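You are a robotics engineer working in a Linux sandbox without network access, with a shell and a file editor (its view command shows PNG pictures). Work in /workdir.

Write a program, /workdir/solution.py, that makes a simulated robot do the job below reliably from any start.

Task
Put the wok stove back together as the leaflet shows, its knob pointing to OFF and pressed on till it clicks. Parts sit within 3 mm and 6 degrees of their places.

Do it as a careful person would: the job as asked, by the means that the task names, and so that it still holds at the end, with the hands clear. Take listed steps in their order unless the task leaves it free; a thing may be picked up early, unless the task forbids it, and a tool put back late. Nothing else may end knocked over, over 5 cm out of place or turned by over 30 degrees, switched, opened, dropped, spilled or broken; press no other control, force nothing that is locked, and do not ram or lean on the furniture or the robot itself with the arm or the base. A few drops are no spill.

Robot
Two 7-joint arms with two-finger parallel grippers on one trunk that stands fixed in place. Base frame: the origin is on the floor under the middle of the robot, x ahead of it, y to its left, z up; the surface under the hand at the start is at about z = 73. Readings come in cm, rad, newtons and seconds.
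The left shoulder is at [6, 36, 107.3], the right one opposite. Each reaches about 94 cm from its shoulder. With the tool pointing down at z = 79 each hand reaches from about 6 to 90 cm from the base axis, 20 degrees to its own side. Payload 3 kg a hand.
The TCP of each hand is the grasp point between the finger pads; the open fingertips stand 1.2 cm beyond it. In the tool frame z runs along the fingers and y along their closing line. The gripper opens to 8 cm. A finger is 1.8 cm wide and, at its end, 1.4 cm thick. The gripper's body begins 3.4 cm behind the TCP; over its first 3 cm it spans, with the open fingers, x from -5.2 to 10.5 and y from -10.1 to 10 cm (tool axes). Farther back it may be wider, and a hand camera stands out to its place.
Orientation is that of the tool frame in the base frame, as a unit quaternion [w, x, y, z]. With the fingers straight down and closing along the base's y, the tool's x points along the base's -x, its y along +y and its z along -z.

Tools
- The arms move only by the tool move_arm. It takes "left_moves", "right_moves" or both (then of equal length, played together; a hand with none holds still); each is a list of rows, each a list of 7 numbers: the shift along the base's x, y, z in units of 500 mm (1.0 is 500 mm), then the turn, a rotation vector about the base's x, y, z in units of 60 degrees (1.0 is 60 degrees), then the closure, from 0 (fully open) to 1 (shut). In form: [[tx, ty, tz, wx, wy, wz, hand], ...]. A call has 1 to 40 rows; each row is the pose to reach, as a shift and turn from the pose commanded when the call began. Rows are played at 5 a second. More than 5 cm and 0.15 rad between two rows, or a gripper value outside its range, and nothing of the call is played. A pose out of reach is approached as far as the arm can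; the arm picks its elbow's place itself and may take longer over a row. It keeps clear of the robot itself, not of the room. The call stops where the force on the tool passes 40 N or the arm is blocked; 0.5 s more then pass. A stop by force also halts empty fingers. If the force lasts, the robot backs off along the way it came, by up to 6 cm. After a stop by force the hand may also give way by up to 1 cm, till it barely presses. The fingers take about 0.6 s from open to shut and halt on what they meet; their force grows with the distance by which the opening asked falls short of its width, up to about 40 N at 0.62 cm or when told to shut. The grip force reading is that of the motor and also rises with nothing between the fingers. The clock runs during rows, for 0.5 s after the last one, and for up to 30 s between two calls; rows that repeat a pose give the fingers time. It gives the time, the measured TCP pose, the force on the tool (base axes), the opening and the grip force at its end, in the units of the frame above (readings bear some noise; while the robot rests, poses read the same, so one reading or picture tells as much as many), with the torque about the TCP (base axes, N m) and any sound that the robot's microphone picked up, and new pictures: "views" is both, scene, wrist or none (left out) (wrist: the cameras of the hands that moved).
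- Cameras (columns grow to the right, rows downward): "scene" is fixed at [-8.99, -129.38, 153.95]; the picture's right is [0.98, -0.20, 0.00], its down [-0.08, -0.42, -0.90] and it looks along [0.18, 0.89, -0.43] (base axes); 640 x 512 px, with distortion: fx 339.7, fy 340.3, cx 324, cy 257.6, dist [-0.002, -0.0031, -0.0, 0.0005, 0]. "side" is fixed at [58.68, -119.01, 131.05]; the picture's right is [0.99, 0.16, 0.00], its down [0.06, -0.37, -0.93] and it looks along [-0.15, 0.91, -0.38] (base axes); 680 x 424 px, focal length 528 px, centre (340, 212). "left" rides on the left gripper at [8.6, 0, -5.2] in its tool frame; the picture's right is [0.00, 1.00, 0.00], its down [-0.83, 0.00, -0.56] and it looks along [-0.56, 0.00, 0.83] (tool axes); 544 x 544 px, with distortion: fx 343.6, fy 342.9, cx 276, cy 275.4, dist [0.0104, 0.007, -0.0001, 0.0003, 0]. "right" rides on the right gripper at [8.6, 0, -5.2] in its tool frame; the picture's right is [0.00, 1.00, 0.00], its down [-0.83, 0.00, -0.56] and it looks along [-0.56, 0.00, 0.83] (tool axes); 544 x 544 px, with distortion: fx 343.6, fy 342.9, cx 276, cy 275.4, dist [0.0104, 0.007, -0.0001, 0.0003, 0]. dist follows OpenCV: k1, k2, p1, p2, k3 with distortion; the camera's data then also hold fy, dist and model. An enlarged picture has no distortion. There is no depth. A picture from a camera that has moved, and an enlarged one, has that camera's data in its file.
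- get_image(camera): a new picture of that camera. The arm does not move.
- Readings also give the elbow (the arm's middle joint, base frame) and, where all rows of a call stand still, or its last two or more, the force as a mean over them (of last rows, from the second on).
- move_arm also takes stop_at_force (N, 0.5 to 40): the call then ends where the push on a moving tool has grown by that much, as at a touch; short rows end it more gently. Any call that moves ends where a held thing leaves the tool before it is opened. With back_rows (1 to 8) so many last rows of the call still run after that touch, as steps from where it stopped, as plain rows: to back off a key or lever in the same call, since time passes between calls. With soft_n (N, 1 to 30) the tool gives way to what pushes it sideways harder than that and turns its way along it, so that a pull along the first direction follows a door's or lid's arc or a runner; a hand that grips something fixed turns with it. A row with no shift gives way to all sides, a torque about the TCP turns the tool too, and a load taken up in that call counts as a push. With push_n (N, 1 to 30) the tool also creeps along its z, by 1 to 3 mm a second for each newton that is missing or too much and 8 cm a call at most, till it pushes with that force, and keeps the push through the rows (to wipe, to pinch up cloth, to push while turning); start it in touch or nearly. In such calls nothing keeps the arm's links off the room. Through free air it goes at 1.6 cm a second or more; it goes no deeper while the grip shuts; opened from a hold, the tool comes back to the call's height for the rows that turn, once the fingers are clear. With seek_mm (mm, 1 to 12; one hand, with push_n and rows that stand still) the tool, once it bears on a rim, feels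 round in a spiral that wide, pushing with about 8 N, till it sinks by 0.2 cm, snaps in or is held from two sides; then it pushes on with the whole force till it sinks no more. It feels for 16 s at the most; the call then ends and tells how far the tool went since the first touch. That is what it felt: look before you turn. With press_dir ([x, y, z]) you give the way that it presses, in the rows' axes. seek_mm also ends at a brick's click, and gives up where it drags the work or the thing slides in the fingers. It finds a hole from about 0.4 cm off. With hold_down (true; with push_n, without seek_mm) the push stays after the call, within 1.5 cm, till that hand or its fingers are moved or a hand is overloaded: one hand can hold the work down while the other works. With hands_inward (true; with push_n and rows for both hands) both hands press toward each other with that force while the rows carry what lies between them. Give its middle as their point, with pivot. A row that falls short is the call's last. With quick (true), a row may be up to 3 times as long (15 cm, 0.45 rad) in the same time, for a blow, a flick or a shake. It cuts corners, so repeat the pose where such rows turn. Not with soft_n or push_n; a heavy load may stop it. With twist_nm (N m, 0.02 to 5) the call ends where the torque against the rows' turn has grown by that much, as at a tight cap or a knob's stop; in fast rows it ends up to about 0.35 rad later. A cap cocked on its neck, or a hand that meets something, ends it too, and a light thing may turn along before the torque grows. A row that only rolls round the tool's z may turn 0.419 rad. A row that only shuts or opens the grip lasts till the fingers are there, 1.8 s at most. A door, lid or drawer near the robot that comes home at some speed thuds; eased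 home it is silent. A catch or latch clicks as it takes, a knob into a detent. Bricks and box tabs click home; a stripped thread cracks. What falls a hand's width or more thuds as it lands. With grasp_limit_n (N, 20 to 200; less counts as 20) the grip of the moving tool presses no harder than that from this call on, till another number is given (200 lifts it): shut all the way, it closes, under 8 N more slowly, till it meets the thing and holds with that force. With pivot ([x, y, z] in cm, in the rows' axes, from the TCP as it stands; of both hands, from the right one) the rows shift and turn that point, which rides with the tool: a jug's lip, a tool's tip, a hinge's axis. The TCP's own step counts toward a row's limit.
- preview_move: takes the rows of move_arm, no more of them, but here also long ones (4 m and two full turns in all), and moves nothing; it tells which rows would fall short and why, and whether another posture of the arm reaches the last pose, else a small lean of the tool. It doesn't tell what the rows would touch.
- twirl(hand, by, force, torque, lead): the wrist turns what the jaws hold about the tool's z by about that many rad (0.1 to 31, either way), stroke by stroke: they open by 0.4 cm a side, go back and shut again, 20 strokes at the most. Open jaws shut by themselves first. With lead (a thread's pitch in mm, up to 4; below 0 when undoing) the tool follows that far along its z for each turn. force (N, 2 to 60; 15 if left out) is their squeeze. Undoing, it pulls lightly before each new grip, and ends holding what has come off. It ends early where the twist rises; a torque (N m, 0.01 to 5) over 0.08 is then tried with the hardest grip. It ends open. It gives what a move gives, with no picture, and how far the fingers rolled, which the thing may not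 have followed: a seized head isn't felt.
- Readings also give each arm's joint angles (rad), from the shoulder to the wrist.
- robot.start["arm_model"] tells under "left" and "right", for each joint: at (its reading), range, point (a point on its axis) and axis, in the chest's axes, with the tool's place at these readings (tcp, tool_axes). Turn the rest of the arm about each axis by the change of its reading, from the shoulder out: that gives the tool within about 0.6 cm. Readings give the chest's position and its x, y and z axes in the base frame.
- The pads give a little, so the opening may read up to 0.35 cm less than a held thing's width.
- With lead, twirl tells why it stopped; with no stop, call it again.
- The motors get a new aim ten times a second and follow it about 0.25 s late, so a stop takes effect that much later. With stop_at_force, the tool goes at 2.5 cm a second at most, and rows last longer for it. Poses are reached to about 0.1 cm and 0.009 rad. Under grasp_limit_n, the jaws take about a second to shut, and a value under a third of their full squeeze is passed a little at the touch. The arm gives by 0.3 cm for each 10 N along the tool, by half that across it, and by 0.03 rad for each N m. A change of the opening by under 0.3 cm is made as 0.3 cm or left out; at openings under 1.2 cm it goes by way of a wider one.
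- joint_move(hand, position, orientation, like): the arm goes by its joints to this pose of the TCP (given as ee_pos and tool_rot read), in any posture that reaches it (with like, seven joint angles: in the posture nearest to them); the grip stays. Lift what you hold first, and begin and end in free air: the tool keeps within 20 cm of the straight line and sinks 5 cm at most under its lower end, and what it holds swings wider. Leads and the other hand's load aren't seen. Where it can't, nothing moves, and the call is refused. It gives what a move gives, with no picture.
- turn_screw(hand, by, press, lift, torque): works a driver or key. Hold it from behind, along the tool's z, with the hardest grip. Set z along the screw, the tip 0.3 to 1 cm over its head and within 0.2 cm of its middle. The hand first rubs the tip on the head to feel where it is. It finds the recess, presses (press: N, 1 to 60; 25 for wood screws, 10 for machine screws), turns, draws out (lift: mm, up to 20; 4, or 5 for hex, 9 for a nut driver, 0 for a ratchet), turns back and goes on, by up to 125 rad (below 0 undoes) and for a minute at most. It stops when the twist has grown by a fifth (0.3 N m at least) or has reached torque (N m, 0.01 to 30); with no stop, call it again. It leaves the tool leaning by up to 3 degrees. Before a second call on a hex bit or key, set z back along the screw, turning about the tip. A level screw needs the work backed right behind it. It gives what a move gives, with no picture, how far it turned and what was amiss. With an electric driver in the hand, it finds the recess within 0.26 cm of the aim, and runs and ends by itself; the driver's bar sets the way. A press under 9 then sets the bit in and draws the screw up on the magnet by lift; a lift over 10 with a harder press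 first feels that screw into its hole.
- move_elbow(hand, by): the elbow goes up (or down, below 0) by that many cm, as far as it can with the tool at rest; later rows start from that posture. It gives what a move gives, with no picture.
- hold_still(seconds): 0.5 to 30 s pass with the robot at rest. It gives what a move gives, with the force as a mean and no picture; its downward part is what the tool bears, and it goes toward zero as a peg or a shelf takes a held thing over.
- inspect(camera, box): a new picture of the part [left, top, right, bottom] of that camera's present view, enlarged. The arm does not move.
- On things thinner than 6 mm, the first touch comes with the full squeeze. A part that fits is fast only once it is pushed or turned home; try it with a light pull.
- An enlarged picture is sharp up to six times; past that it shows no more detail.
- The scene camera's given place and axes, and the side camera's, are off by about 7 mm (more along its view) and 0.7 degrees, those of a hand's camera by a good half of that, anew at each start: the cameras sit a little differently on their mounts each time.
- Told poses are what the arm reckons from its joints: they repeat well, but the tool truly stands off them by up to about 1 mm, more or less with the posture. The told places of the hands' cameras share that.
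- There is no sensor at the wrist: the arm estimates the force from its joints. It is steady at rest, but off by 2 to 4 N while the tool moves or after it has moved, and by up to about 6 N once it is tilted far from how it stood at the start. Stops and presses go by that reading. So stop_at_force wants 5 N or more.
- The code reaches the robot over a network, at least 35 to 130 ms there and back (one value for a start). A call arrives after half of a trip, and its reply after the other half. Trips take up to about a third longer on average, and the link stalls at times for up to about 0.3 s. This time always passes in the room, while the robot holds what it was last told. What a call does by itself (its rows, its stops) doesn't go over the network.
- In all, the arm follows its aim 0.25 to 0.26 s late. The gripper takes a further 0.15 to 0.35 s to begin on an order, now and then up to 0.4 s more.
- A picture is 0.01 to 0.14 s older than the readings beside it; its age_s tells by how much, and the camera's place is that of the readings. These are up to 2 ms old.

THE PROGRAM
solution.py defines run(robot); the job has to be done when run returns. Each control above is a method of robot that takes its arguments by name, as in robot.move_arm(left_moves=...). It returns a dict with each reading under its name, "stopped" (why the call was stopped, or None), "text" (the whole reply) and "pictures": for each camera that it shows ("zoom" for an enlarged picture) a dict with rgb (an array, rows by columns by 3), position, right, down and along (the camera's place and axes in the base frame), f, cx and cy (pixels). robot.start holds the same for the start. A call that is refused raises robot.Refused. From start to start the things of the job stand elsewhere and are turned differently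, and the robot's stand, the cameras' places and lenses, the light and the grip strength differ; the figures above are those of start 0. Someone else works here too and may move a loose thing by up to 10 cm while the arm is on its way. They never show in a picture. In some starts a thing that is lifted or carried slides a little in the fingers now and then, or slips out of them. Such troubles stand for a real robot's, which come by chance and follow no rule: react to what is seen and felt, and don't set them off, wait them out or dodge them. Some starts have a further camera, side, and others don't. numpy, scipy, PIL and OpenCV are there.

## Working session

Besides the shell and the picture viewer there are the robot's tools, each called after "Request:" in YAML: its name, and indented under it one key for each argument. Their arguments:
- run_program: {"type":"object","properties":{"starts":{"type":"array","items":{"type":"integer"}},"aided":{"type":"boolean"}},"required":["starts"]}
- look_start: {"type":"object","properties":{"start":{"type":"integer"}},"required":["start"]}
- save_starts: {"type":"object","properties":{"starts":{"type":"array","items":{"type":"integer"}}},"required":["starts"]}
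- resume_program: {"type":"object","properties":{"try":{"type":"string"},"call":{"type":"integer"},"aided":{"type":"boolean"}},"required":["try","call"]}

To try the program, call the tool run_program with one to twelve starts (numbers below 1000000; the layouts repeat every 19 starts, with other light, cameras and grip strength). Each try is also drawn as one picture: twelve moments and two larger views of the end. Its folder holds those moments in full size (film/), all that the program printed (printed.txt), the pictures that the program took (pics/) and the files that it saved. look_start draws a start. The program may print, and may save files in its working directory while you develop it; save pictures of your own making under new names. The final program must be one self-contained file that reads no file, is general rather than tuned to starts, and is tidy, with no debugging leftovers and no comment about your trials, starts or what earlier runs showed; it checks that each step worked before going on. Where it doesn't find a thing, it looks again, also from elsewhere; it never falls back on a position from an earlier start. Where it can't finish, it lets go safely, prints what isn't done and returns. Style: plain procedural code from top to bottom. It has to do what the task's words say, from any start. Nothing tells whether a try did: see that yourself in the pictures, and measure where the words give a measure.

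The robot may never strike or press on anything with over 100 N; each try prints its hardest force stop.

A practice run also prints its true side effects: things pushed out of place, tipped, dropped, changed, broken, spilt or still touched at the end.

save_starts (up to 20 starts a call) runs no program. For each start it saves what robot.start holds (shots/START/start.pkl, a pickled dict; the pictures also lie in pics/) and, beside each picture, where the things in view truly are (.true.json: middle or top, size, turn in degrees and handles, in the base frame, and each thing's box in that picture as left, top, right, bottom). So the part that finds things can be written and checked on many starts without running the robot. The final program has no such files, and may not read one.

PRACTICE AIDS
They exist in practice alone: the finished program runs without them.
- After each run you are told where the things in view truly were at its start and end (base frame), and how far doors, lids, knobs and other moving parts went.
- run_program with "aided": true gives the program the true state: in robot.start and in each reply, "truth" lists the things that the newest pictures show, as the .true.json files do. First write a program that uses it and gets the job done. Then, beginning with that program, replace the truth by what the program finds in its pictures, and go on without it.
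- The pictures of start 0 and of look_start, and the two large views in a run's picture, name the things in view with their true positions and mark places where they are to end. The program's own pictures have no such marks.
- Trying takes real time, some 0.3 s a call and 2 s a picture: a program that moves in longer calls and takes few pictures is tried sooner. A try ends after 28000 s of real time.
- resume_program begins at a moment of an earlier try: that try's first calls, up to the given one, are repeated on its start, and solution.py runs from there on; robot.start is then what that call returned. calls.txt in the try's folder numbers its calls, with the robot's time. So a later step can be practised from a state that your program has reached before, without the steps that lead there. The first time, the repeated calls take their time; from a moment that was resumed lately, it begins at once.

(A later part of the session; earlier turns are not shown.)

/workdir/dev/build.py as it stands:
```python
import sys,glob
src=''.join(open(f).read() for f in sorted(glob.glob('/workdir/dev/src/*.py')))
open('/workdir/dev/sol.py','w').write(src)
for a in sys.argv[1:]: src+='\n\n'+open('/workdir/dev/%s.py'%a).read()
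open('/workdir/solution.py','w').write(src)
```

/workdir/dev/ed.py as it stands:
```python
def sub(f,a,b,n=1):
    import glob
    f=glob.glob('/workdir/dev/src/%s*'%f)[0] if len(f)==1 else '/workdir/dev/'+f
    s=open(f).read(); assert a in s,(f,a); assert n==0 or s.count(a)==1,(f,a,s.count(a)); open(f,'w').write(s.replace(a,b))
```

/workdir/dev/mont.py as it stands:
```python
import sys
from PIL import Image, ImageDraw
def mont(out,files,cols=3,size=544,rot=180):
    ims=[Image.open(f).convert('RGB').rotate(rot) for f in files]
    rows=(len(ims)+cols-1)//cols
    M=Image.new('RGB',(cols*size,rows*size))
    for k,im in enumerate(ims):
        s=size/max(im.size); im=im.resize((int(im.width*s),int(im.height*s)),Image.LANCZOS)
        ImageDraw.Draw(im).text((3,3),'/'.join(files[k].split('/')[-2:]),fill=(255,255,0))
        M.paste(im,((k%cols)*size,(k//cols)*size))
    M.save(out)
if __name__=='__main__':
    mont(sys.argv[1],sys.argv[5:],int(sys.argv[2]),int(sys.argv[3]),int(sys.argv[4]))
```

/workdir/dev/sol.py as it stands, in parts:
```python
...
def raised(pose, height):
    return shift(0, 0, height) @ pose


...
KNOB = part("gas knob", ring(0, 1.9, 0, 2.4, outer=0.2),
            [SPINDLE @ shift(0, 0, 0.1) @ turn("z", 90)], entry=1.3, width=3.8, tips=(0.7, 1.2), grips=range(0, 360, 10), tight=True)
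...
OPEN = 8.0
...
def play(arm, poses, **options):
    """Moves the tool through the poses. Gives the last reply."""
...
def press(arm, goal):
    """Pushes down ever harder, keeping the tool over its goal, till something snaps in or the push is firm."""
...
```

Request:
run_program:
  starts: [46,47,52,56]

```text
start 46: the program ran to its end; ended at 370 s after 238 calls; force stops 0; side effects: none; picture: runs/026_start46/film.png
truly, at the start (base frame, cm): drip pan middle [75.2, 35.0, 75.0], turned -49.0 degrees; burner base middle [77.8, -22.5, 76.5], turned -90.0 degrees; flame ring middle [77.8, -35.5, 74.9], turned -90.0 degrees; ring cap middle [63.8, -35.5, 74.9], turned -90.0 degrees; burner crown middle [66.6, -24.9, 75.5], turned -178.0 degrees; centre cap middle [45.6, -20.7, 73.8], turned 0.0 degrees; wok support middle [58.6, 34.0, 78.8], turned 0.0 degrees; wok support middle [58.6, 28.5, 78.8], turned 0.0 degrees; wok support middle [58.6, 23.0, 78.8], turned 0.0 degrees; wok support middle [58.6, 17.5, 78.8], turned 0.0 degrees; gas knob middle [54.0, -38.1, 75.4], turned -108.0 degrees; wok stove middle [67.9, -2.0, 78.6], turned -90.0 degrees; blue draining board middle [67.3, -2.0, 74.5], turned -90.0 degrees
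truly, at the end (base frame, cm): drip pan middle [74.9, 35.0, 75.0], turned -54.0 degrees; burner base middle [73.8, -12.1, 83.7], turned -93.0 degrees; flame ring middle [77.0, -32.4, 74.9], turned -89.0 degrees; ring cap middle [64.8, -28.9, 76.3], turned -88.0 degrees; burner crown middle [66.6, -24.9, 75.5], turned -178.0 degrees; centre cap middle [46.2, -20.6, 73.8], turned 0.0 degrees; wok support middle [58.6, 34.0, 78.8], turned 0.0 degrees; wok support middle [58.6, 28.5, 78.8], turned 0.0 degrees; wok support middle [58.6, 23.0, 78.8], turned 0.0 degrees; wok support middle [58.6, 17.6, 78.8], turned 0.0 degrees; gas knob middle [54.4, -31.6, 75.4], turned -105.0 degrees
truly, parts that move: door lever turns from 0 (shut) to 40 (open) degrees: -0 at the start, -0 to -0 on the way, -0 at the end
drip pan 4; burner base 4; flame ring 2; ring cap 2; centre cap 1; wok support 1; gas knob 3;

start 47: the program ran to its end; ended at 395 s after 221 calls; force stops 0; side effects: none; picture: runs/026_start47/film.png
truly, at the start (base frame, cm): drip pan middle [73.2, 37.6, 75.0], turned 14.0 degrees; burner base middle [77.8, -12.5, 76.5], turned -90.0 degrees; flame ring middle [76.0, -27.4, 74.9], turned -4.0 degrees; ring cap middle [63.8, -25.5, 74.9], turned -90.0 degrees; burner crown middle [66.3, -12.5, 75.5], turned -90.0 degrees; centre cap middle [52.5, -10.4, 75.0], turned -32.0 degrees; wok support middle [58.6, 44.0, 78.8], turned 0.0 degrees; wok support middle [58.6, 38.5, 78.8], turned 0.0 degrees; wok support middle [58.6, 33.0, 78.8], turned 0.0 degrees; wok support middle [58.6, 27.5, 78.8], turned 0.0 degrees; gas knob middle [45.3, -18.6, 74.2], turned -124.0 degrees; wok stove middle [67.9, 8.0, 78.6], turned -90.0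 degrees
truly, at the end (base frame, cm): drip pan middle [73.9, 37.7, 75.0], turned 17.0 degrees; burner base middle [74.7, -15.6, 76.5], turned 85.0 degrees; flame ring middle [75.0, -21.2, 77.4], turned -9.0 degrees; ring cap middle [64.5, -18.2, 75.8], turned -90.0 degrees; burner crown middle [66.3, -12.5, 75.5], turned -90.0 degrees; centre cap middle [57.2, -7.6, 75.0], turned 35.0 degrees; wok support middle [56.2, 44.0, 76.4], turned 0.0 degrees; wok support middle [58.7, 36.1, 78.8], turned 12.0 degrees; wok support middle [67.3, 22.6, 78.7], turned 3.0 degrees; wok support middle [58.7, 27.6, 78.8], turned 0.0 degrees; gas knob middle [44.9, -13.5, 74.2], turned -91.0 degrees; green tray middle [42.3, -68.5, 74.5], turned -90.0 degrees
drip pan 0; burner base 3; flame ring 3; ring cap 2; centre cap 3; wok support 1; wok support 4; wok support 1; wok support 3; gas knob 3;

start 52: the program ran to its end; ended at 418 s after 229 calls; force stops 0; side effects: none; picture: runs/026_start52/film.png
truly, at the start (base frame, cm): drip pan middle [76.8, 33.9, 75.0], turned -122.0 degrees; burner base middle [77.8, -22.5, 76.5], turned -90.0 degrees; flame ring middle [77.8, -35.5, 74.9], turned -90.0 degrees; ring cap middle [63.8, -35.5, 74.9], turned -90.0 degrees; burner crown middle [66.3, -22.5, 75.5], turned -90.0 degrees; centre cap middle [49.0, -6.6, 74.0], turned -88.0 degrees; wok support middle [58.6, 34.0, 78.8], turned 0.0 degrees; wok support middle [58.6, 28.5, 78.8], turned 0.0 degrees; wok support middle [58.6, 23.0, 78.8], turned 0.0 degrees; wok support middle [58.6, 17.5, 78.8], turned 0.0 degrees; gas knob middle [46.6, -28.6, 74.2], turned 144.0 degrees; wok stove middle [67.9, -2.0, 78.6], turned -90.0 degrees; blue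 draining board middle [67.3, -2.0, 74.5], turned -90.0 degrees; stove leaflet middle [94.3, -32.0, 86.3], turned -90.0 degrees
truly, at the end (base frame, cm): drip pan middle [76.3, 33.5, 75.0], turned -126.0 degrees; burner base middle [78.0, -22.5, 76.5], turned -90.0 degrees; flame ring middle [75.1, -26.7, 77.3], turned -87.0 degrees; ring cap middle [63.9, -35.4, 74.9], turned -90.0 degrees; burner crown middle [67.1, -17.1, 75.5], turned -90.0 degrees; centre cap middle [44.6, -7.2, 73.8], turned -85.0 degrees; wok support middle [58.6, 33.5, 78.8], turned 0.0 degrees; wok support middle [58.7, 28.5, 78.8], turned 0.0 degrees; wok support middle [55.3, 20.1, 75.9], turned 13.0 degrees; wok support middle [63.5, 13.7, 78.8], turned 12.0 degrees; gas knob middle [47.3, -28.9, 74.2], turned 142.0 degrees
drip pan 1; burner base 0; flame ring 3; ring cap 0; burner crown 2; centre cap 0; wok support 1; wok support 3; wok support 0; wok support 3; gas knob 0;

start 56: the program ran to its end; ended at 454 s after 262 calls; force stops 0; side effects: none; picture: runs/026_start56/film.png
truly, at the start (base frame, cm): drip pan middle [77.6, 35.3, 75.0], turned -50.0 degrees; burner base middle [77.8, -22.5, 76.5], turned -90.0 degrees; flame ring middle [76.4, -42.7, 74.8], turned 175.0 degrees; ring cap middle [63.8, -35.5, 74.9], turned -90.0 degrees; burner crown middle [66.3, -22.5, 75.5], turned -90.0 degrees; centre cap middle [53.3, -21.8, 75.0], turned -11.0 degrees; wok support middle [58.6, 34.0, 78.8], turned 0.0 degrees; wok support middle [58.6, 28.5, 78.8], turned 0.0 degrees; wok support middle [58.6, 23.0, 78.8], turned 0.0 degrees; wok support middle [58.6, 17.5, 78.8], turned 0.0 degrees; gas knob middle [48.2, -32.0, 74.2], turned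 165.0 degrees; wok stove middle [67.9, -2.0, 78.6], turned -90.0 degrees; blue draining board middle [67.3, -2.0, 74.5], turned -90.0 degrees
truly, at the end (base frame, cm): drip pan middle [76.2, 30.5, 75.0], turned -53.0 degrees; burner base middle [74.6, -17.9, 79.0], turned -71.0 degrees; flame ring middle [74.4, -32.0, 74.9], turned 176.0 degrees; ring cap middle [65.5, -25.5, 76.4], turned -93.0 degrees; burner crown middle [66.3, -22.5, 75.5], turned -89.0 degrees; centre cap middle [54.8, -19.7, 75.0], turned -11.0 degrees; wok support middle [61.3, 24.4, 78.6], turned -17.0 degrees; wok support middle [71.3, 23.1, 75.6], turned -147.0 degrees; wok support middle [58.6, 22.4, 78.8], turned 0.0 degrees; wok support middle [65.8, 13.5, 77.0], turned 169.0 degrees; gas knob middle [49.3, -24.0, 75.0], turned -148.0 degrees
drip pan 2; burner base 4; flame ring 3; ring cap 3; centre cap 2; wok support 3; wok support 3; wok support 2; gas knob 4;
```

```bash
cd /workdir; python3 dev/build.py; python3 dev/mont.py /tmp/a.png 4 480 0 $(ls runs/026_start{46,47,52,56}/d*end0.jpg) $(ls runs/026_start{46,47,52,56}/d*end1.jpg)
```

```text
(no output)
```

View /tmp/a.png

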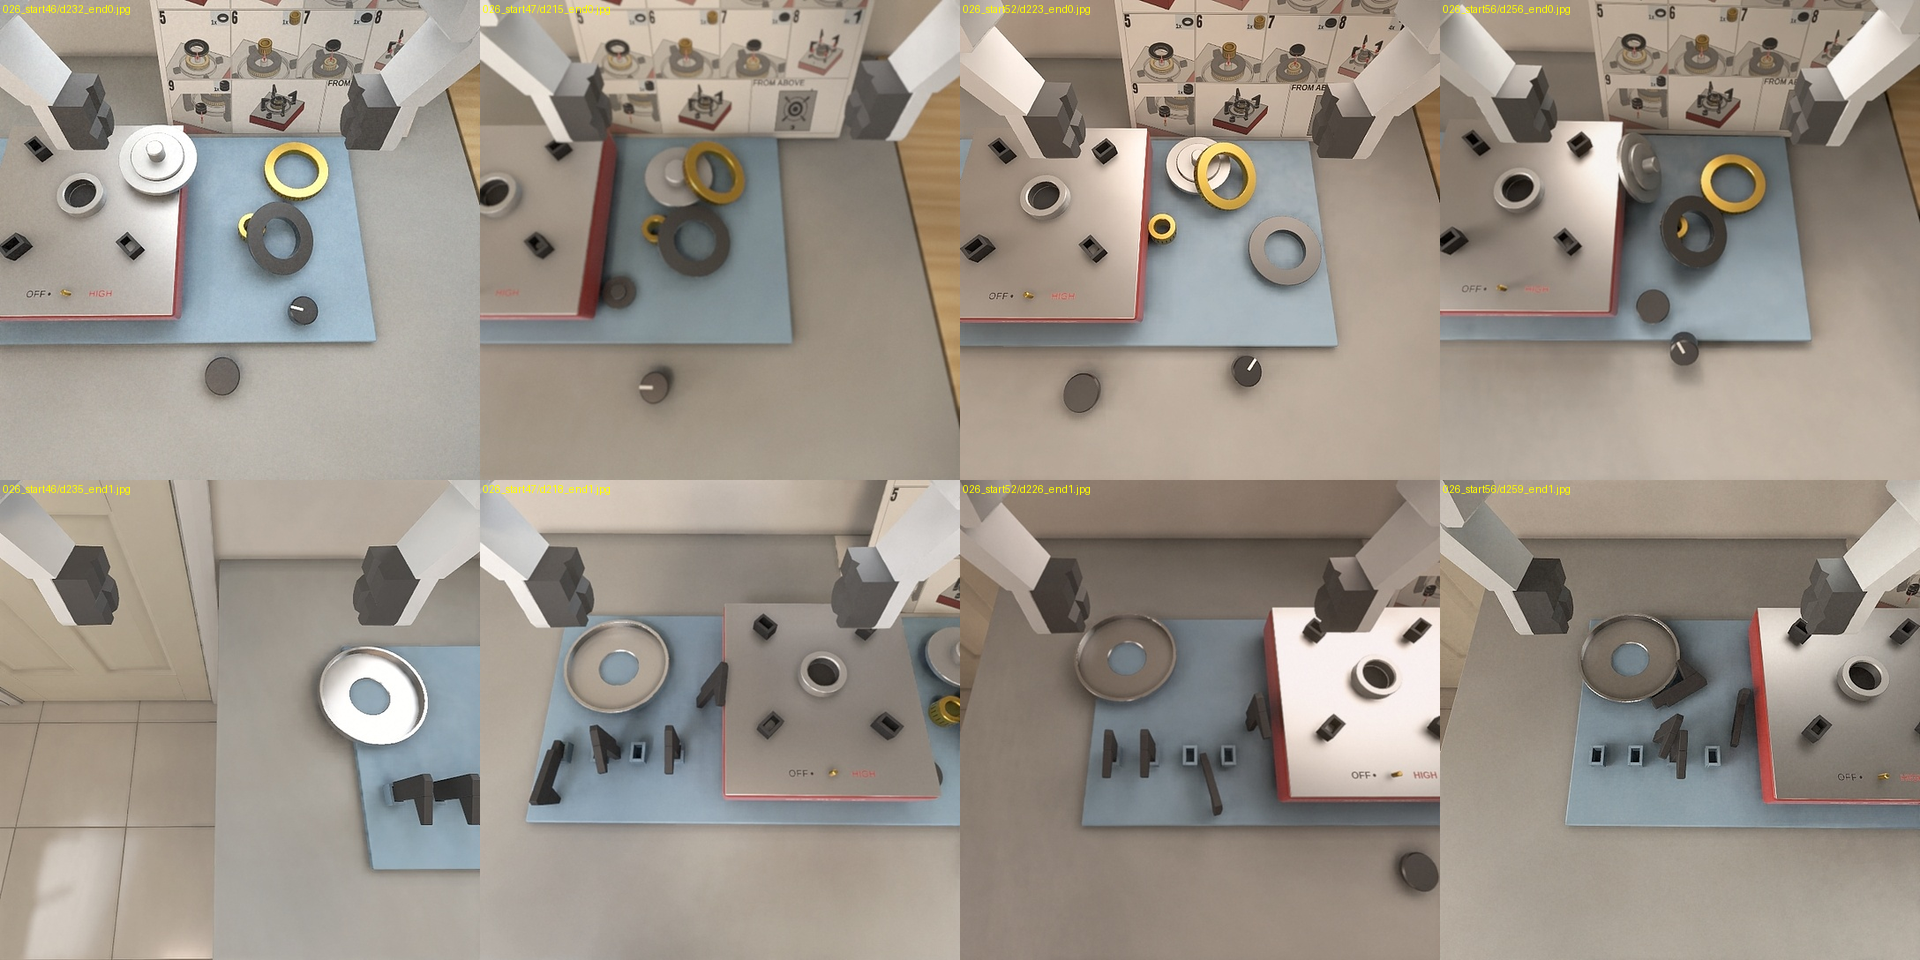

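```bash
cd /workdir/dev
cat > /tmp/e1.py <<'EOF'
from ed import sub
sub('d','''    arm.asked = min(opening, OPEN)
    play(arm, [arm.aim] * 3)
''','''    arm.asked = min(opening, OPEN)
    for _ in range(3):
        if not play(arm, [arm.aim] * 3)["stopped"]:
            break
''')
sub('d','standing) > 1.2 for pose in across','standing) > (2 if arm.load else 1.2) for pose in across')
sub('g','''        over = raised(goal, kind.entry + 1.0)
        if looks and np''','''        over = raised(goal, kind.entry + (1.0 if looks else 2.0))
        if looks and np''')
sub('g','for looks in range(5):','for looks in range(6):')
sub('g','def press(arm, goal):','def press(arm, goal, force):')
sub('g','0.015 * (33 - arm.force[2])','0.015 * (force + 1 - arm.force[2])')
sub('g','arm.force[2] > 32 or','arm.force[2] > force or')
sub('g','        press(arm, goal)','        press(arm, goal, 33 if kind is KNOB else 26 if kind.tight else 15)')
EOF
PYTHONPATH=. python3 /tmp/e1.py; python3 build.py debug
```

```text
(no output)
```

Request:
run_program:
  starts: [57,58,59,60,62,63,64,65,66,67,68,69]

```text
start 57: the program ran to its end; ended at 611 s after 416 calls; force stops 0; side effects: none; picture: runs/027_start57/film.png
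truly, at the start (base frame, cm): drip pan middle [78.1, 34.7, 75.0], turned -81.0 degrees; burner base middle [77.8, -22.5, 76.5], turned -90.0 degrees; flame ring middle [77.8, -35.5, 74.9], turned -90.0 degrees; ring cap middle [63.8, -35.5, 74.9], turned -90.0 degrees; burner crown middle [67.7, -23.9, 75.5], turned -13.0 degrees; centre cap middle [49.0, -16.9, 74.0], turned 98.0 degrees; wok support middle [58.6, 34.0, 78.8], turned 0.0 degrees; wok support middle [58.6, 28.5, 78.8], turned 0.0 degrees; wok support middle [58.6, 23.0, 78.8], turned 0.0 degrees; wok support middle [58.6, 17.5, 78.8], turned 0.0 degrees; gas knob middle [46.9, -31.5, 74.2], turned 93.0 degrees; wok stove middle [67.9, -2.0, 78.6], turned -90.0 degrees; blue draining board middle [67.3, -2.0, 74.5], turned -90.0 degrees
truly, at the end (base frame, cm): drip pan middle [69.2, -2.0, 82.0], turned -78.0 degrees; burner base middle [69.0, -2.0, 83.6], turned -90.0 degrees; flame ring middle [69.0, -2.0, 84.3], turned -89.0 degrees; ring cap middle [69.1, -2.0, 85.0], turned -90.0 degrees; burner crown middle [69.1, -2.0, 85.5], turned -13.0 degrees; centre cap middle [69.1, -2.0, 86.9], turned 84.0 degrees; wok support middle [62.8, -8.3, 85.8], turned -135.0 degrees; wok support middle [75.4, -8.3, 85.8], turned -45.0 degrees; wok support middle [62.7, 4.4, 85.8], turned 135.0 degrees; wok support middle [75.4, 4.3, 85.8], turned 45.0 degrees; gas knob middle [56.1, -2.0, 82.5], turned -90.0 degrees

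start 58: the program ran to its end; ended at 603 s after 427 calls; force stops 0; side effects: none; picture: runs/027_start58/film.png
truly, at the start (base frame, cm): drip pan middle [79.8, 38.3, 75.0], turned -118.0 degrees; burner base middle [82.8, -17.5, 76.5], turned -90.0 degrees; flame ring middle [82.8, -30.5, 74.9], turned -90.0 degrees; ring cap middle [68.8, -30.5, 74.9], turned -90.0 degrees; burner crown middle [71.3, -17.5, 75.5], turned -90.0 degrees; centre cap middle [52.3, 2.2, 73.8], turned 167.0 degrees; wok support middle [63.6, 39.0, 78.8], turned 0.0 degrees; wok support middle [63.6, 33.5, 78.8], turned 0.0 degrees; wok support middle [63.6, 28.0, 78.8], turned 0.0 degrees; wok support middle [63.6, 22.5, 78.8], turned 0.0 degrees; gas knob middle [59.2, -33.0, 75.4], turned 15.0 degrees; wok stove middle [72.9, 3.0, 78.6], turned -90.0 degrees
truly, at the end (base frame, cm): drip pan middle [74.2, 3.0, 82.0], turned -123.0 degrees; burner base middle [74.2, 3.0, 83.6], turned -90.0 degrees; flame ring middle [74.0, 3.0, 84.3], turned -90.0 degrees; ring cap middle [74.0, 3.0, 85.0], turned -90.0 degrees; burner crown middle [74.1, 3.0, 85.5], turned -90.0 degrees; centre cap middle [74.1, 3.0, 86.9], turned 167.0 degrees; wok support middle [80.5, 9.4, 85.8], turned 45.0 degrees; wok support middle [67.8, 9.4, 85.8], turned 135.0 degrees; wok support middle [67.8, -3.3, 85.8], turned -135.0 degrees; wok support middle [80.5, -3.3, 85.8], turned -45.0 degrees; gas knob middle [61.1, 3.0, 82.5], turned -91.0 degrees

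start 59: the program ran to its end; ended at 626 s after 415 calls; force stops 0; side effects: none; picture: runs/027_start59/film.png
truly, at the start (base frame, cm): drip pan middle [72.4, 22.4, 75.0], turned 85.0 degrees; burner base middle [77.8, -22.5, 76.5], turned -90.0 degrees; flame ring middle [77.8, -35.5, 74.9], turned -90.0 degrees; ring cap middle [62.6, -39.6, 74.9], turned -85.0 degrees; burner crown middle [66.3, -22.5, 75.5], turned -90.0 degrees; centre cap middle [48.9, -21.0, 74.0], turned -147.0 degrees; wok support middle [58.6, 34.0, 78.8], turned 0.0 degrees; wok support middle [58.6, 28.5, 78.8], turned 0.0 degrees; wok support middle [58.6, 23.0, 78.8], turned 0.0 degrees; wok support middle [58.6, 17.5, 78.8], turned 0.0 degrees; gas knob middle [48.2, -31.4, 74.2], turned 57.0 degrees; wok stove middle [67.9, -2.0, 78.6], turned -90.0 degrees; blue draining board middle [67.3, -2.0, 74.5], turned -90.0 degrees; stove leaflet middle [94.3, -32.0, 86.3], turned -90.0 degrees
truly, at the end (base frame, cm): drip pan middle [69.1, -2.1, 82.0], turned 86.0 degrees; burner base middle [69.1, -2.0, 83.6], turned -86.0 degrees; flame ring middle [69.2, -2.0, 84.3], turned -85.0 degrees; ring cap middle [69.2, -1.9, 85.0], turned -86.0 degrees; burner crown middle [69.1, -2.0, 85.5], turned -89.0 degrees; centre cap middle [69.1, -1.9, 86.9], turned -148.0 degrees; wok support middle [75.5, -8.3, 85.8], turned -45.0 degrees; wok support middle [75.5, 4.3, 85.8], turned 45.0 degrees; wok support middle [62.7, 4.4, 85.8], turned 135.0 degrees; wok support middle [62.8, -8.3, 85.8], turned -135.0 degrees; gas knob middle [56.1, -2.0, 82.5], turned -90.0 degrees

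start 60: the program ran to its end; ended at 605 s after 419 calls; force stops 0; side effects: none; picture: runs/027_start60/film.png
truly, at the start (base frame, cm): drip pan middle [82.8, 24.6, 75.0], turned -32.0 degrees; burner base middle [77.8, -22.5, 76.5], turned -90.0 degrees; flame ring middle [75.2, -37.0, 74.9], turned -26.0 degrees; ring cap middle [59.8, -43.4, 74.5], turned -19.0 degrees; burner crown middle [67.5, -21.7, 75.5], turned 74.0 degrees; centre cap middle [48.9, -8.7, 74.0], turned 120.0 degrees; wok support middle [58.6, 34.0, 78.8], turned 0.0 degrees; wok support middle [58.6, 28.5, 78.8], turned 0.0 degrees; wok support middle [58.6, 23.0, 78.8], turned 0.0 degrees; wok support middle [58.6, 17.5, 78.8], turned 0.0 degrees; gas knob middle [53.3, -29.0, 75.4], turned 5.0 degrees; wok stove middle [67.9, -2.0, 78.6], turned -90.0 degrees; blue draining board middle [67.3, -2.0, 74.5], turned -90.0 degrees; stove leaflet middle [94.3, -32.0, 86.3], turned -90.0 degrees
truly, at the end (base frame, cm): drip pan middle [69.1, -2.0, 82.0], turned -32.0 degrees; burner base middle [69.1, -2.0, 83.6], turned -90.0 degrees; flame ring middle [69.0, -2.0, 84.3], turned -27.0 degrees; ring cap middle [69.1, -1.9, 85.0], turned -19.0 degrees; burner crown middle [69.1, -1.9, 85.5], turned 74.0 degrees; centre cap middle [69.1, -2.0, 86.9], turned 120.0 degrees; wok support middle [75.5, 4.3, 85.8], turned 45.0 degrees; wok support middle [62.8, -8.3, 85.8], turned -135.0 degrees; wok support middle [62.7, 4.5, 85.8], turned 135.0 degrees; wok support middle [75.4, -8.3, 85.8], turned -45.0 degrees; gas knob middle [56.1, -2.0, 82.5], turned -90.0 degrees

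start 62: the program ran to its end; ended at 410 s after 266 calls; force stops 0; side effects: none; picture: runs/027_start62/film.png
truly, at the start (base frame, cm): drip pan middle [82.8, 34.3, 75.0], turned -15.0 degrees; burner base middle [87.8, -17.5, 76.5], turned -90.0 degrees; flame ring middle [87.8, -30.5, 74.9], turned -90.0 degrees; ring cap middle [71.7, -38.0, 74.6], turned -89.0 degrees; burner crown middle [78.4, -14.8, 75.5], turned 88.0 degrees; centre cap middle [58.9, 5.4, 74.0], turned -60.0 degrees; wok support middle [68.6, 39.0, 78.8], turned 0.0 degrees; wok support middle [68.6, 33.5, 78.8], turned 0.0 degrees; wok support middle [68.6, 28.0, 78.8], turned 0.0 degrees; wok support middle [68.6, 22.5, 78.8], turned 0.0 degrees; gas knob middle [62.4, -25.2, 75.4], turned 91.0 degrees; wok stove middle [77.9, 3.0, 78.6], turned -90.0 degrees
truly, at the end (base frame, cm): drip pan middle [79.1, 3.0, 82.0], turned -12.0 degrees; burner base middle [79.1, 3.0, 83.6], turned -90.0 degrees; flame ring middle [79.2, 3.0, 84.3], turned -60.0 degrees; ring cap middle [79.1, 3.0, 85.0], turned -76.0 degrees; burner crown middle [79.1, 3.0, 85.5], turned 14.0 degrees; centre cap middle [79.1, 3.0, 86.9], turned -60.0 degrees; wok support middle [68.6, 39.0, 78.8], turned 0.0 degrees; wok support middle [68.6, 33.5, 78.8], turned 0.0 degrees; wok support middle [68.6, 28.0, 78.8], turned 0.0 degrees; wok support middle [68.6, 22.5, 78.8], turned 0.0 degrees; gas knob middle [62.4, -25.2, 75.4], turned 91.0 degrees
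Not done: there is no way to take hold of the wok support

start 63: the program ran to its end; ended at 599 s after 442 calls; force stops 0; side effects: st arm1 is still touched; picture: runs/027_start63/film.png
truly, at the start (base frame, cm): drip pan middle [86.8, 32.9, 75.0], turned 107.0 degrees; burner base middle [82.8, -17.5, 76.5], turned -90.0 degrees; flame ring middle [82.8, -30.5, 74.9], turned -90.0 degrees; ring cap middle [68.8, -30.5, 74.9], turned -90.0 degrees; burner crown middle [73.4, -15.3, 75.5], turned 25.0 degrees; centre cap middle [51.5, -17.3, 73.8], turned -69.0 degrees; wok support middle [63.6, 39.0, 78.8], turned 0.0 degrees; wok support middle [63.6, 33.5, 78.8], turned 0.0 degrees; wok support middle [63.6, 28.0, 78.8], turned 0.0 degrees; wok support middle [63.6, 22.5, 78.8], turned 0.0 degrees; gas knob middle [53.4, -26.4, 74.8], turned 58.0 degrees; wok stove middle [72.9, 3.0, 78.6], turned -90.0 degrees; blue draining board middle [72.3, 3.0, 74.5], turned -90.0 degrees; stove leaflet middle [99.3, -27.0, 86.3], turned -90.0 degrees
truly, at the end (base frame, cm): drip pan middle [74.1, 3.0, 82.0], turned 93.0 degrees; burner base middle [74.0, 3.0, 83.6], turned -90.0 degrees; flame ring middle [73.9, 3.1, 84.3], turned -90.0 degrees; ring cap middle [73.8, 3.2, 85.0], turned -88.0 degrees; burner crown middle [74.0, 3.0, 85.5], turned 26.0 degrees; centre cap middle [74.0, 3.0, 86.9], turned -69.0 degrees; wok support middle [63.6, 39.0, 78.8], turned 0.0 degrees; wok support middle [38.8, 42.0, 105.6], turned 0.0 degrees; wok support middle [80.5, 9.3, 85.8], turned 46.0 degrees; wok support middle [80.4, -3.4, 85.8], turned -45.0 degrees; gas knob middle [53.3, -26.4, 74.8], turned 59.0 degrees
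Not done: the wok support would not go into its seat

start 64: the program ran to its end; ended at 589 s after 412 calls; force stops 0; side effects: none; picture: runs/027_start64/film.png
truly, at the start (base frame, cm): drip pan middle [81.6, 40.1, 75.0], turned 118.0 degrees; burner base middle [82.8, -17.5, 76.5], turned -90.0 degrees; flame ring middle [82.8, -30.5, 74.9], turned -90.0 degrees; ring cap middle [68.8, -30.5, 74.9], turned -90.0 degrees; burner crown middle [71.3, -17.5, 75.5], turned -90.0 degrees; centre cap middle [50.1, -16.6, 73.8], turned -161.0 degrees; wok support middle [63.6, 39.0, 78.8], turned 0.0 degrees; wok support middle [63.6, 33.5, 78.8], turned 0.0 degrees; wok support middle [63.6, 28.0, 78.8], turned 0.0 degrees; wok support middle [63.6, 22.5, 78.8], turned 0.0 degrees; gas knob middle [56.3, -26.0, 75.4], turned 23.0 degrees; wok stove middle [72.9, 3.0, 78.6], turned -90.0 degrees
truly, at the end (base frame, cm): drip pan middle [74.2, 3.1, 82.0], turned 117.0 degrees; burner base middle [74.1, 2.9, 83.6], turned -90.0 degrees; flame ring middle [74.1, 3.0, 84.3], turned -90.0 degrees; ring cap middle [74.1, 3.0, 85.0], turned -90.0 degrees; burner crown middle [74.1, 3.0, 85.5], turned -90.0 degrees; centre cap middle [74.1, 3.0, 86.9], turned -161.0 degrees; wok support middle [80.5, 9.3, 85.8], turned 45.0 degrees; wok support middle [67.8, 9.4, 85.8], turned 135.0 degrees; wok support middle [67.8, -3.3, 85.8], turned -135.0 degrees; wok support middle [80.5, -3.3, 85.8], turned -45.0 degrees; gas knob middle [61.1, 3.0, 82.5], turned -90.0 degrees

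start 65: the program ran to its end; ended at 595 s after 410 calls; force stops 0; side effects: none; picture: runs/027_start65/film.png
truly, at the start (base frame, cm): drip pan middle [75.2, 35.0, 75.0], turned -49.0 degrees; burner base middle [77.8, -22.5, 76.5], turned -90.0 degrees; flame ring middle [77.8, -35.5, 74.9], turned -90.0 degrees; ring cap middle [63.8, -35.5, 74.9], turned -90.0 degrees; burner crown middle [66.6, -24.9, 75.5], turned -178.0 degrees; centre cap middle [45.6, -20.7, 73.8], turned 0.0 degrees; wok support middle [58.6, 34.0, 78.8], turned 0.0 degrees; wok support middle [58.6, 28.5, 78.8], turned 0.0 degrees; wok support middle [58.6, 23.0, 78.8], turned 0.0 degrees; wok support middle [58.6, 17.5, 78.8], turned 0.0 degrees; gas knob middle [54.0, -38.1, 75.4], turned -108.0 degrees; wok stove middle [67.9, -2.0, 78.6], turned -90.0 degrees; blue draining board middle [67.3, -2.0, 74.5], turned -90.0 degrees; stove leaflet middle [94.3, -32.0, 86.3], turned -90.0 degrees
truly, at the end (base frame, cm): drip pan middle [69.1, -1.9, 82.0], turned -55.0 degrees; burner base middle [69.1, -2.0, 83.6], turned -90.0 degrees; flame ring middle [69.0, -2.0, 84.3], turned -90.0 degrees; ring cap middle [69.0, -2.0, 85.0], turned -91.0 degrees; burner crown middle [69.1, -2.0, 85.5], turned -165.0 degrees; centre cap middle [69.1, -2.0, 86.9], turned 0.0 degrees; wok support middle [62.7, -8.3, 85.8], turned -135.0 degrees; wok support middle [75.5, 4.4, 85.8], turned 45.0 degrees; wok support middle [62.7, 4.4, 85.8], turned 135.0 degrees; wok support middle [75.5, -8.3, 85.8], turned -45.0 degrees; gas knob middle [56.1, -2.0, 82.5], turned -90.0 degrees

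start 66: the program ran to its end; ended at 590 s after 421 calls; force stops 0; side effects: none; picture: runs/027_start66/film.png
truly, at the start (base frame, cm): drip pan middle [73.2, 37.6, 75.0], turned 14.0 degrees; burner base middle [77.8, -12.5, 76.5], turned -90.0 degrees; flame ring middle [76.0, -27.4, 74.9], turned -4.0 degrees; ring cap middle [63.8, -25.5, 74.9], turned -90.0 degrees; burner crown middle [66.3, -12.5, 75.5], turned -90.0 degrees; centre cap middle [52.5, -10.4, 75.0], turned -32.0 degrees; wok support middle [58.6, 44.0, 78.8], turned 0.0 degrees; wok support middle [58.6, 38.5, 78.8], turned 0.0 degrees; wok support middle [58.6, 33.0, 78.8], turned 0.0 degrees; wok support middle [58.6, 27.5, 78.8], turned 0.0 degrees; gas knob middle [45.3, -18.6, 74.2], turned -124.0 degrees; wok stove middle [67.9, 8.0, 78.6], turned -90.0 degrees; blue draining board middle [67.3, 8.0, 74.5], turned -90.0 degrees
truly, at the end (base frame, cm): drip pan middle [69.1, 8.0, 82.0], turned -20.0 degrees; burner base middle [69.1, 8.0, 83.6], turned -91.0 degrees; flame ring middle [69.0, 8.0, 84.3], turned -4.0 degrees; ring cap middle [69.0, 8.0, 85.0], turned -90.0 degrees; burner crown middle [69.0, 8.1, 85.5], turned -90.0 degrees; centre cap middle [69.1, 8.1, 86.9], turned -32.0 degrees; wok support middle [62.8, 1.7, 85.8], turned -135.0 degrees; wok support middle [62.7, 14.4, 85.8], turned 134.0 degrees; wok support middle [75.4, 1.7, 85.8], turned -45.0 degrees; wok support middle [75.4, 14.4, 85.8], turned 45.0 degrees; gas knob middle [56.1, 8.0, 82.5], turned -92.0 degrees; green tray middle [42.3, -68.5, 74.5], turned -90.0 degrees

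start 67: the program ran to its end; ended at 580 s after 411 calls; force stops 0; side effects: none; picture: runs/027_start67/film.png
truly, at the start (base frame, cm): drip pan middle [83.3, 33.9, 75.0], turned 151.0 degrees; burner base middle [82.8, -17.5, 76.5], turned -90.0 degrees; flame ring middle [82.8, -30.5, 74.9], turned -90.0 degrees; ring cap middle [68.8, -30.5, 74.9], turned -90.0 degrees; burner crown middle [71.3, -17.5, 75.5], turned -90.0 degrees; centre cap middle [64.0, -14.1, 75.0], turned -4.0 degrees; wok support middle [63.6, 39.0, 78.8], turned 0.0 degrees; wok support middle [63.6, 33.5, 78.8], turned 0.0 degrees; wok support middle [63.6, 28.0, 78.8], turned 0.0 degrees; wok support middle [63.6, 22.5, 78.8], turned 0.0 degrees; gas knob middle [54.0, -34.9, 74.9], turned -99.0 degrees; wok stove middle [72.9, 3.0, 78.6], turned -90.0 degrees
truly, at the end (base frame, cm): drip pan middle [74.1, 3.0, 82.0], turned 151.0 degrees; burner base middle [74.0, 3.0, 83.6], turned -90.0 degrees; flame ring middle [74.0, 3.0, 84.3], turned -90.0 degrees; ring cap middle [74.0, 3.0, 85.0], turned -91.0 degrees; burner crown middle [74.0, 2.9, 85.5], turned -90.0 degrees; centre cap middle [74.0, 2.9, 86.9], turned -4.0 degrees; wok support middle [80.4, 9.4, 85.8], turned 45.0 degrees; wok support middle [67.8, -3.3, 85.8], turned -135.0 degrees; wok support middle [67.7, 9.5, 85.8], turned 136.0 degrees; wok support middle [80.4, -3.3, 85.8], turned -45.0 degrees; gas knob middle [61.1, 3.0, 82.5], turned -90.0 degrees

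start 68: the program ran to its end; ended at 740 s after 497 calls; force stops 0; side effects: none; picture: runs/027_start68/film.png
truly, at the start (base frame, cm): drip pan middle [80.9, 41.5, 75.0], turned 93.0 degrees; burner base middle [77.8, -12.5, 76.5], turned -90.0 degrees; flame ring middle [76.5, -28.0, 74.9], turned 9.0 degrees; ring cap middle [61.5, -25.5, 74.9], turned -113.0 degrees; burner crown middle [66.3, -12.5, 75.5], turned -90.0 degrees; centre cap middle [54.3, -13.8, 75.0], turned -88.0 degrees; wok support middle [58.6, 44.0, 78.8], turned 0.0 degrees; wok support middle [58.6, 38.5, 78.8], turned 0.0 degrees; wok support middle [58.6, 33.0, 78.8], turned 0.0 degrees; wok support middle [58.6, 27.5, 78.8], turned 0.0 degrees; gas knob middle [48.2, -28.1, 74.2], turned 139.0 degrees; wok stove middle [67.9, 8.0, 78.6], turned -90.0 degrees; stove leaflet middle [94.3, -22.0, 86.3], turned -90.0 degrees; blue draining board middle [67.3, 8.0, 74.5], turned -90.0 degrees
truly, at the end (base frame, cm): drip pan middle [69.1, 8.0, 82.0], turned 97.0 degrees; burner base middle [69.1, 8.0, 83.6], turned -90.0 degrees; flame ring middle [69.1, 8.0, 84.3], turned 9.0 degrees; ring cap middle [69.1, 7.9, 85.0], turned -114.0 degrees; burner crown middle [69.1, 8.0, 85.5], turned -91.0 degrees; centre cap middle [69.1, 8.0, 86.9], turned -89.0 degrees; wok support middle [62.7, 14.3, 85.8], turned 134.0 degrees; wok support middle [62.8, 1.7, 85.8], turned -135.0 degrees; wok support middle [75.5, 1.6, 85.8], turned -45.0 degrees; wok support middle [75.5, 14.4, 85.8], turned 45.0 degrees; gas knob middle [56.1, 8.0, 82.5], turned -90.0 degrees; green tray middle [42.3, -68.5, 74.5], turned -90.0 degrees

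start 69: the program ran to its end; ended at 732 s after 478 calls; force stops 0; side effects: none; picture: runs/027_start69/film.png
truly, at the start (base frame, cm): drip pan middle [84.0, 24.2, 75.0], turned 45.0 degrees; burner base middle [77.8, -22.5, 76.5], turned -90.0 degrees; flame ring middle [77.8, -35.5, 74.9], turned -90.0 degrees; ring cap middle [62.3, -43.9, 74.5], turned -77.0 degrees; burner crown middle [66.3, -22.5, 75.5], turned -90.0 degrees; centre cap middle [49.1, -24.7, 74.0], turned -151.0 degrees; wok support middle [58.6, 34.0, 78.8], turned 0.0 degrees; wok support middle [58.6, 28.5, 78.8], turned 0.0 degrees; wok support middle [58.6, 23.0, 78.8], turned 0.0 degrees; wok support middle [58.6, 17.5, 78.8], turned 0.0 degrees; gas knob middle [59.0, -32.8, 75.4], turned 43.0 degrees; wok stove middle [67.9, -2.0, 78.6], turned -90.0 degrees; blue draining board middle [67.3, -2.0, 74.5], turned -90.0 degrees; stove leaflet middle [94.3, -32.0, 86.3], turned -90.0 degrees
truly, at the end (base frame, cm): drip pan middle [69.1, -2.0, 82.0], turned 46.0 degrees; burner base middle [69.1, -1.9, 83.6], turned -90.0 degrees; flame ring middle [69.1, -2.0, 84.3], turned -90.0 degrees; ring cap middle [69.1, -2.0, 85.0], turned -77.0 degrees; burner crown middle [69.1, -2.0, 85.5], turned -90.0 degrees; centre cap middle [69.1, -1.9, 86.9], turned -147.0 degrees; wok support middle [75.4, -8.4, 85.8], turned -45.0 degrees; wok support middle [75.4, 4.3, 85.8], turned 45.0 degrees; wok support middle [62.7, 4.4, 85.8], turned 135.0 degrees; wok support middle [62.8, -8.3, 85.8], turned -135.0 degrees; gas knob middle [56.1, -2.0, 82.5], turned -79.0 degrees
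Not done: the gas knob was not found
```

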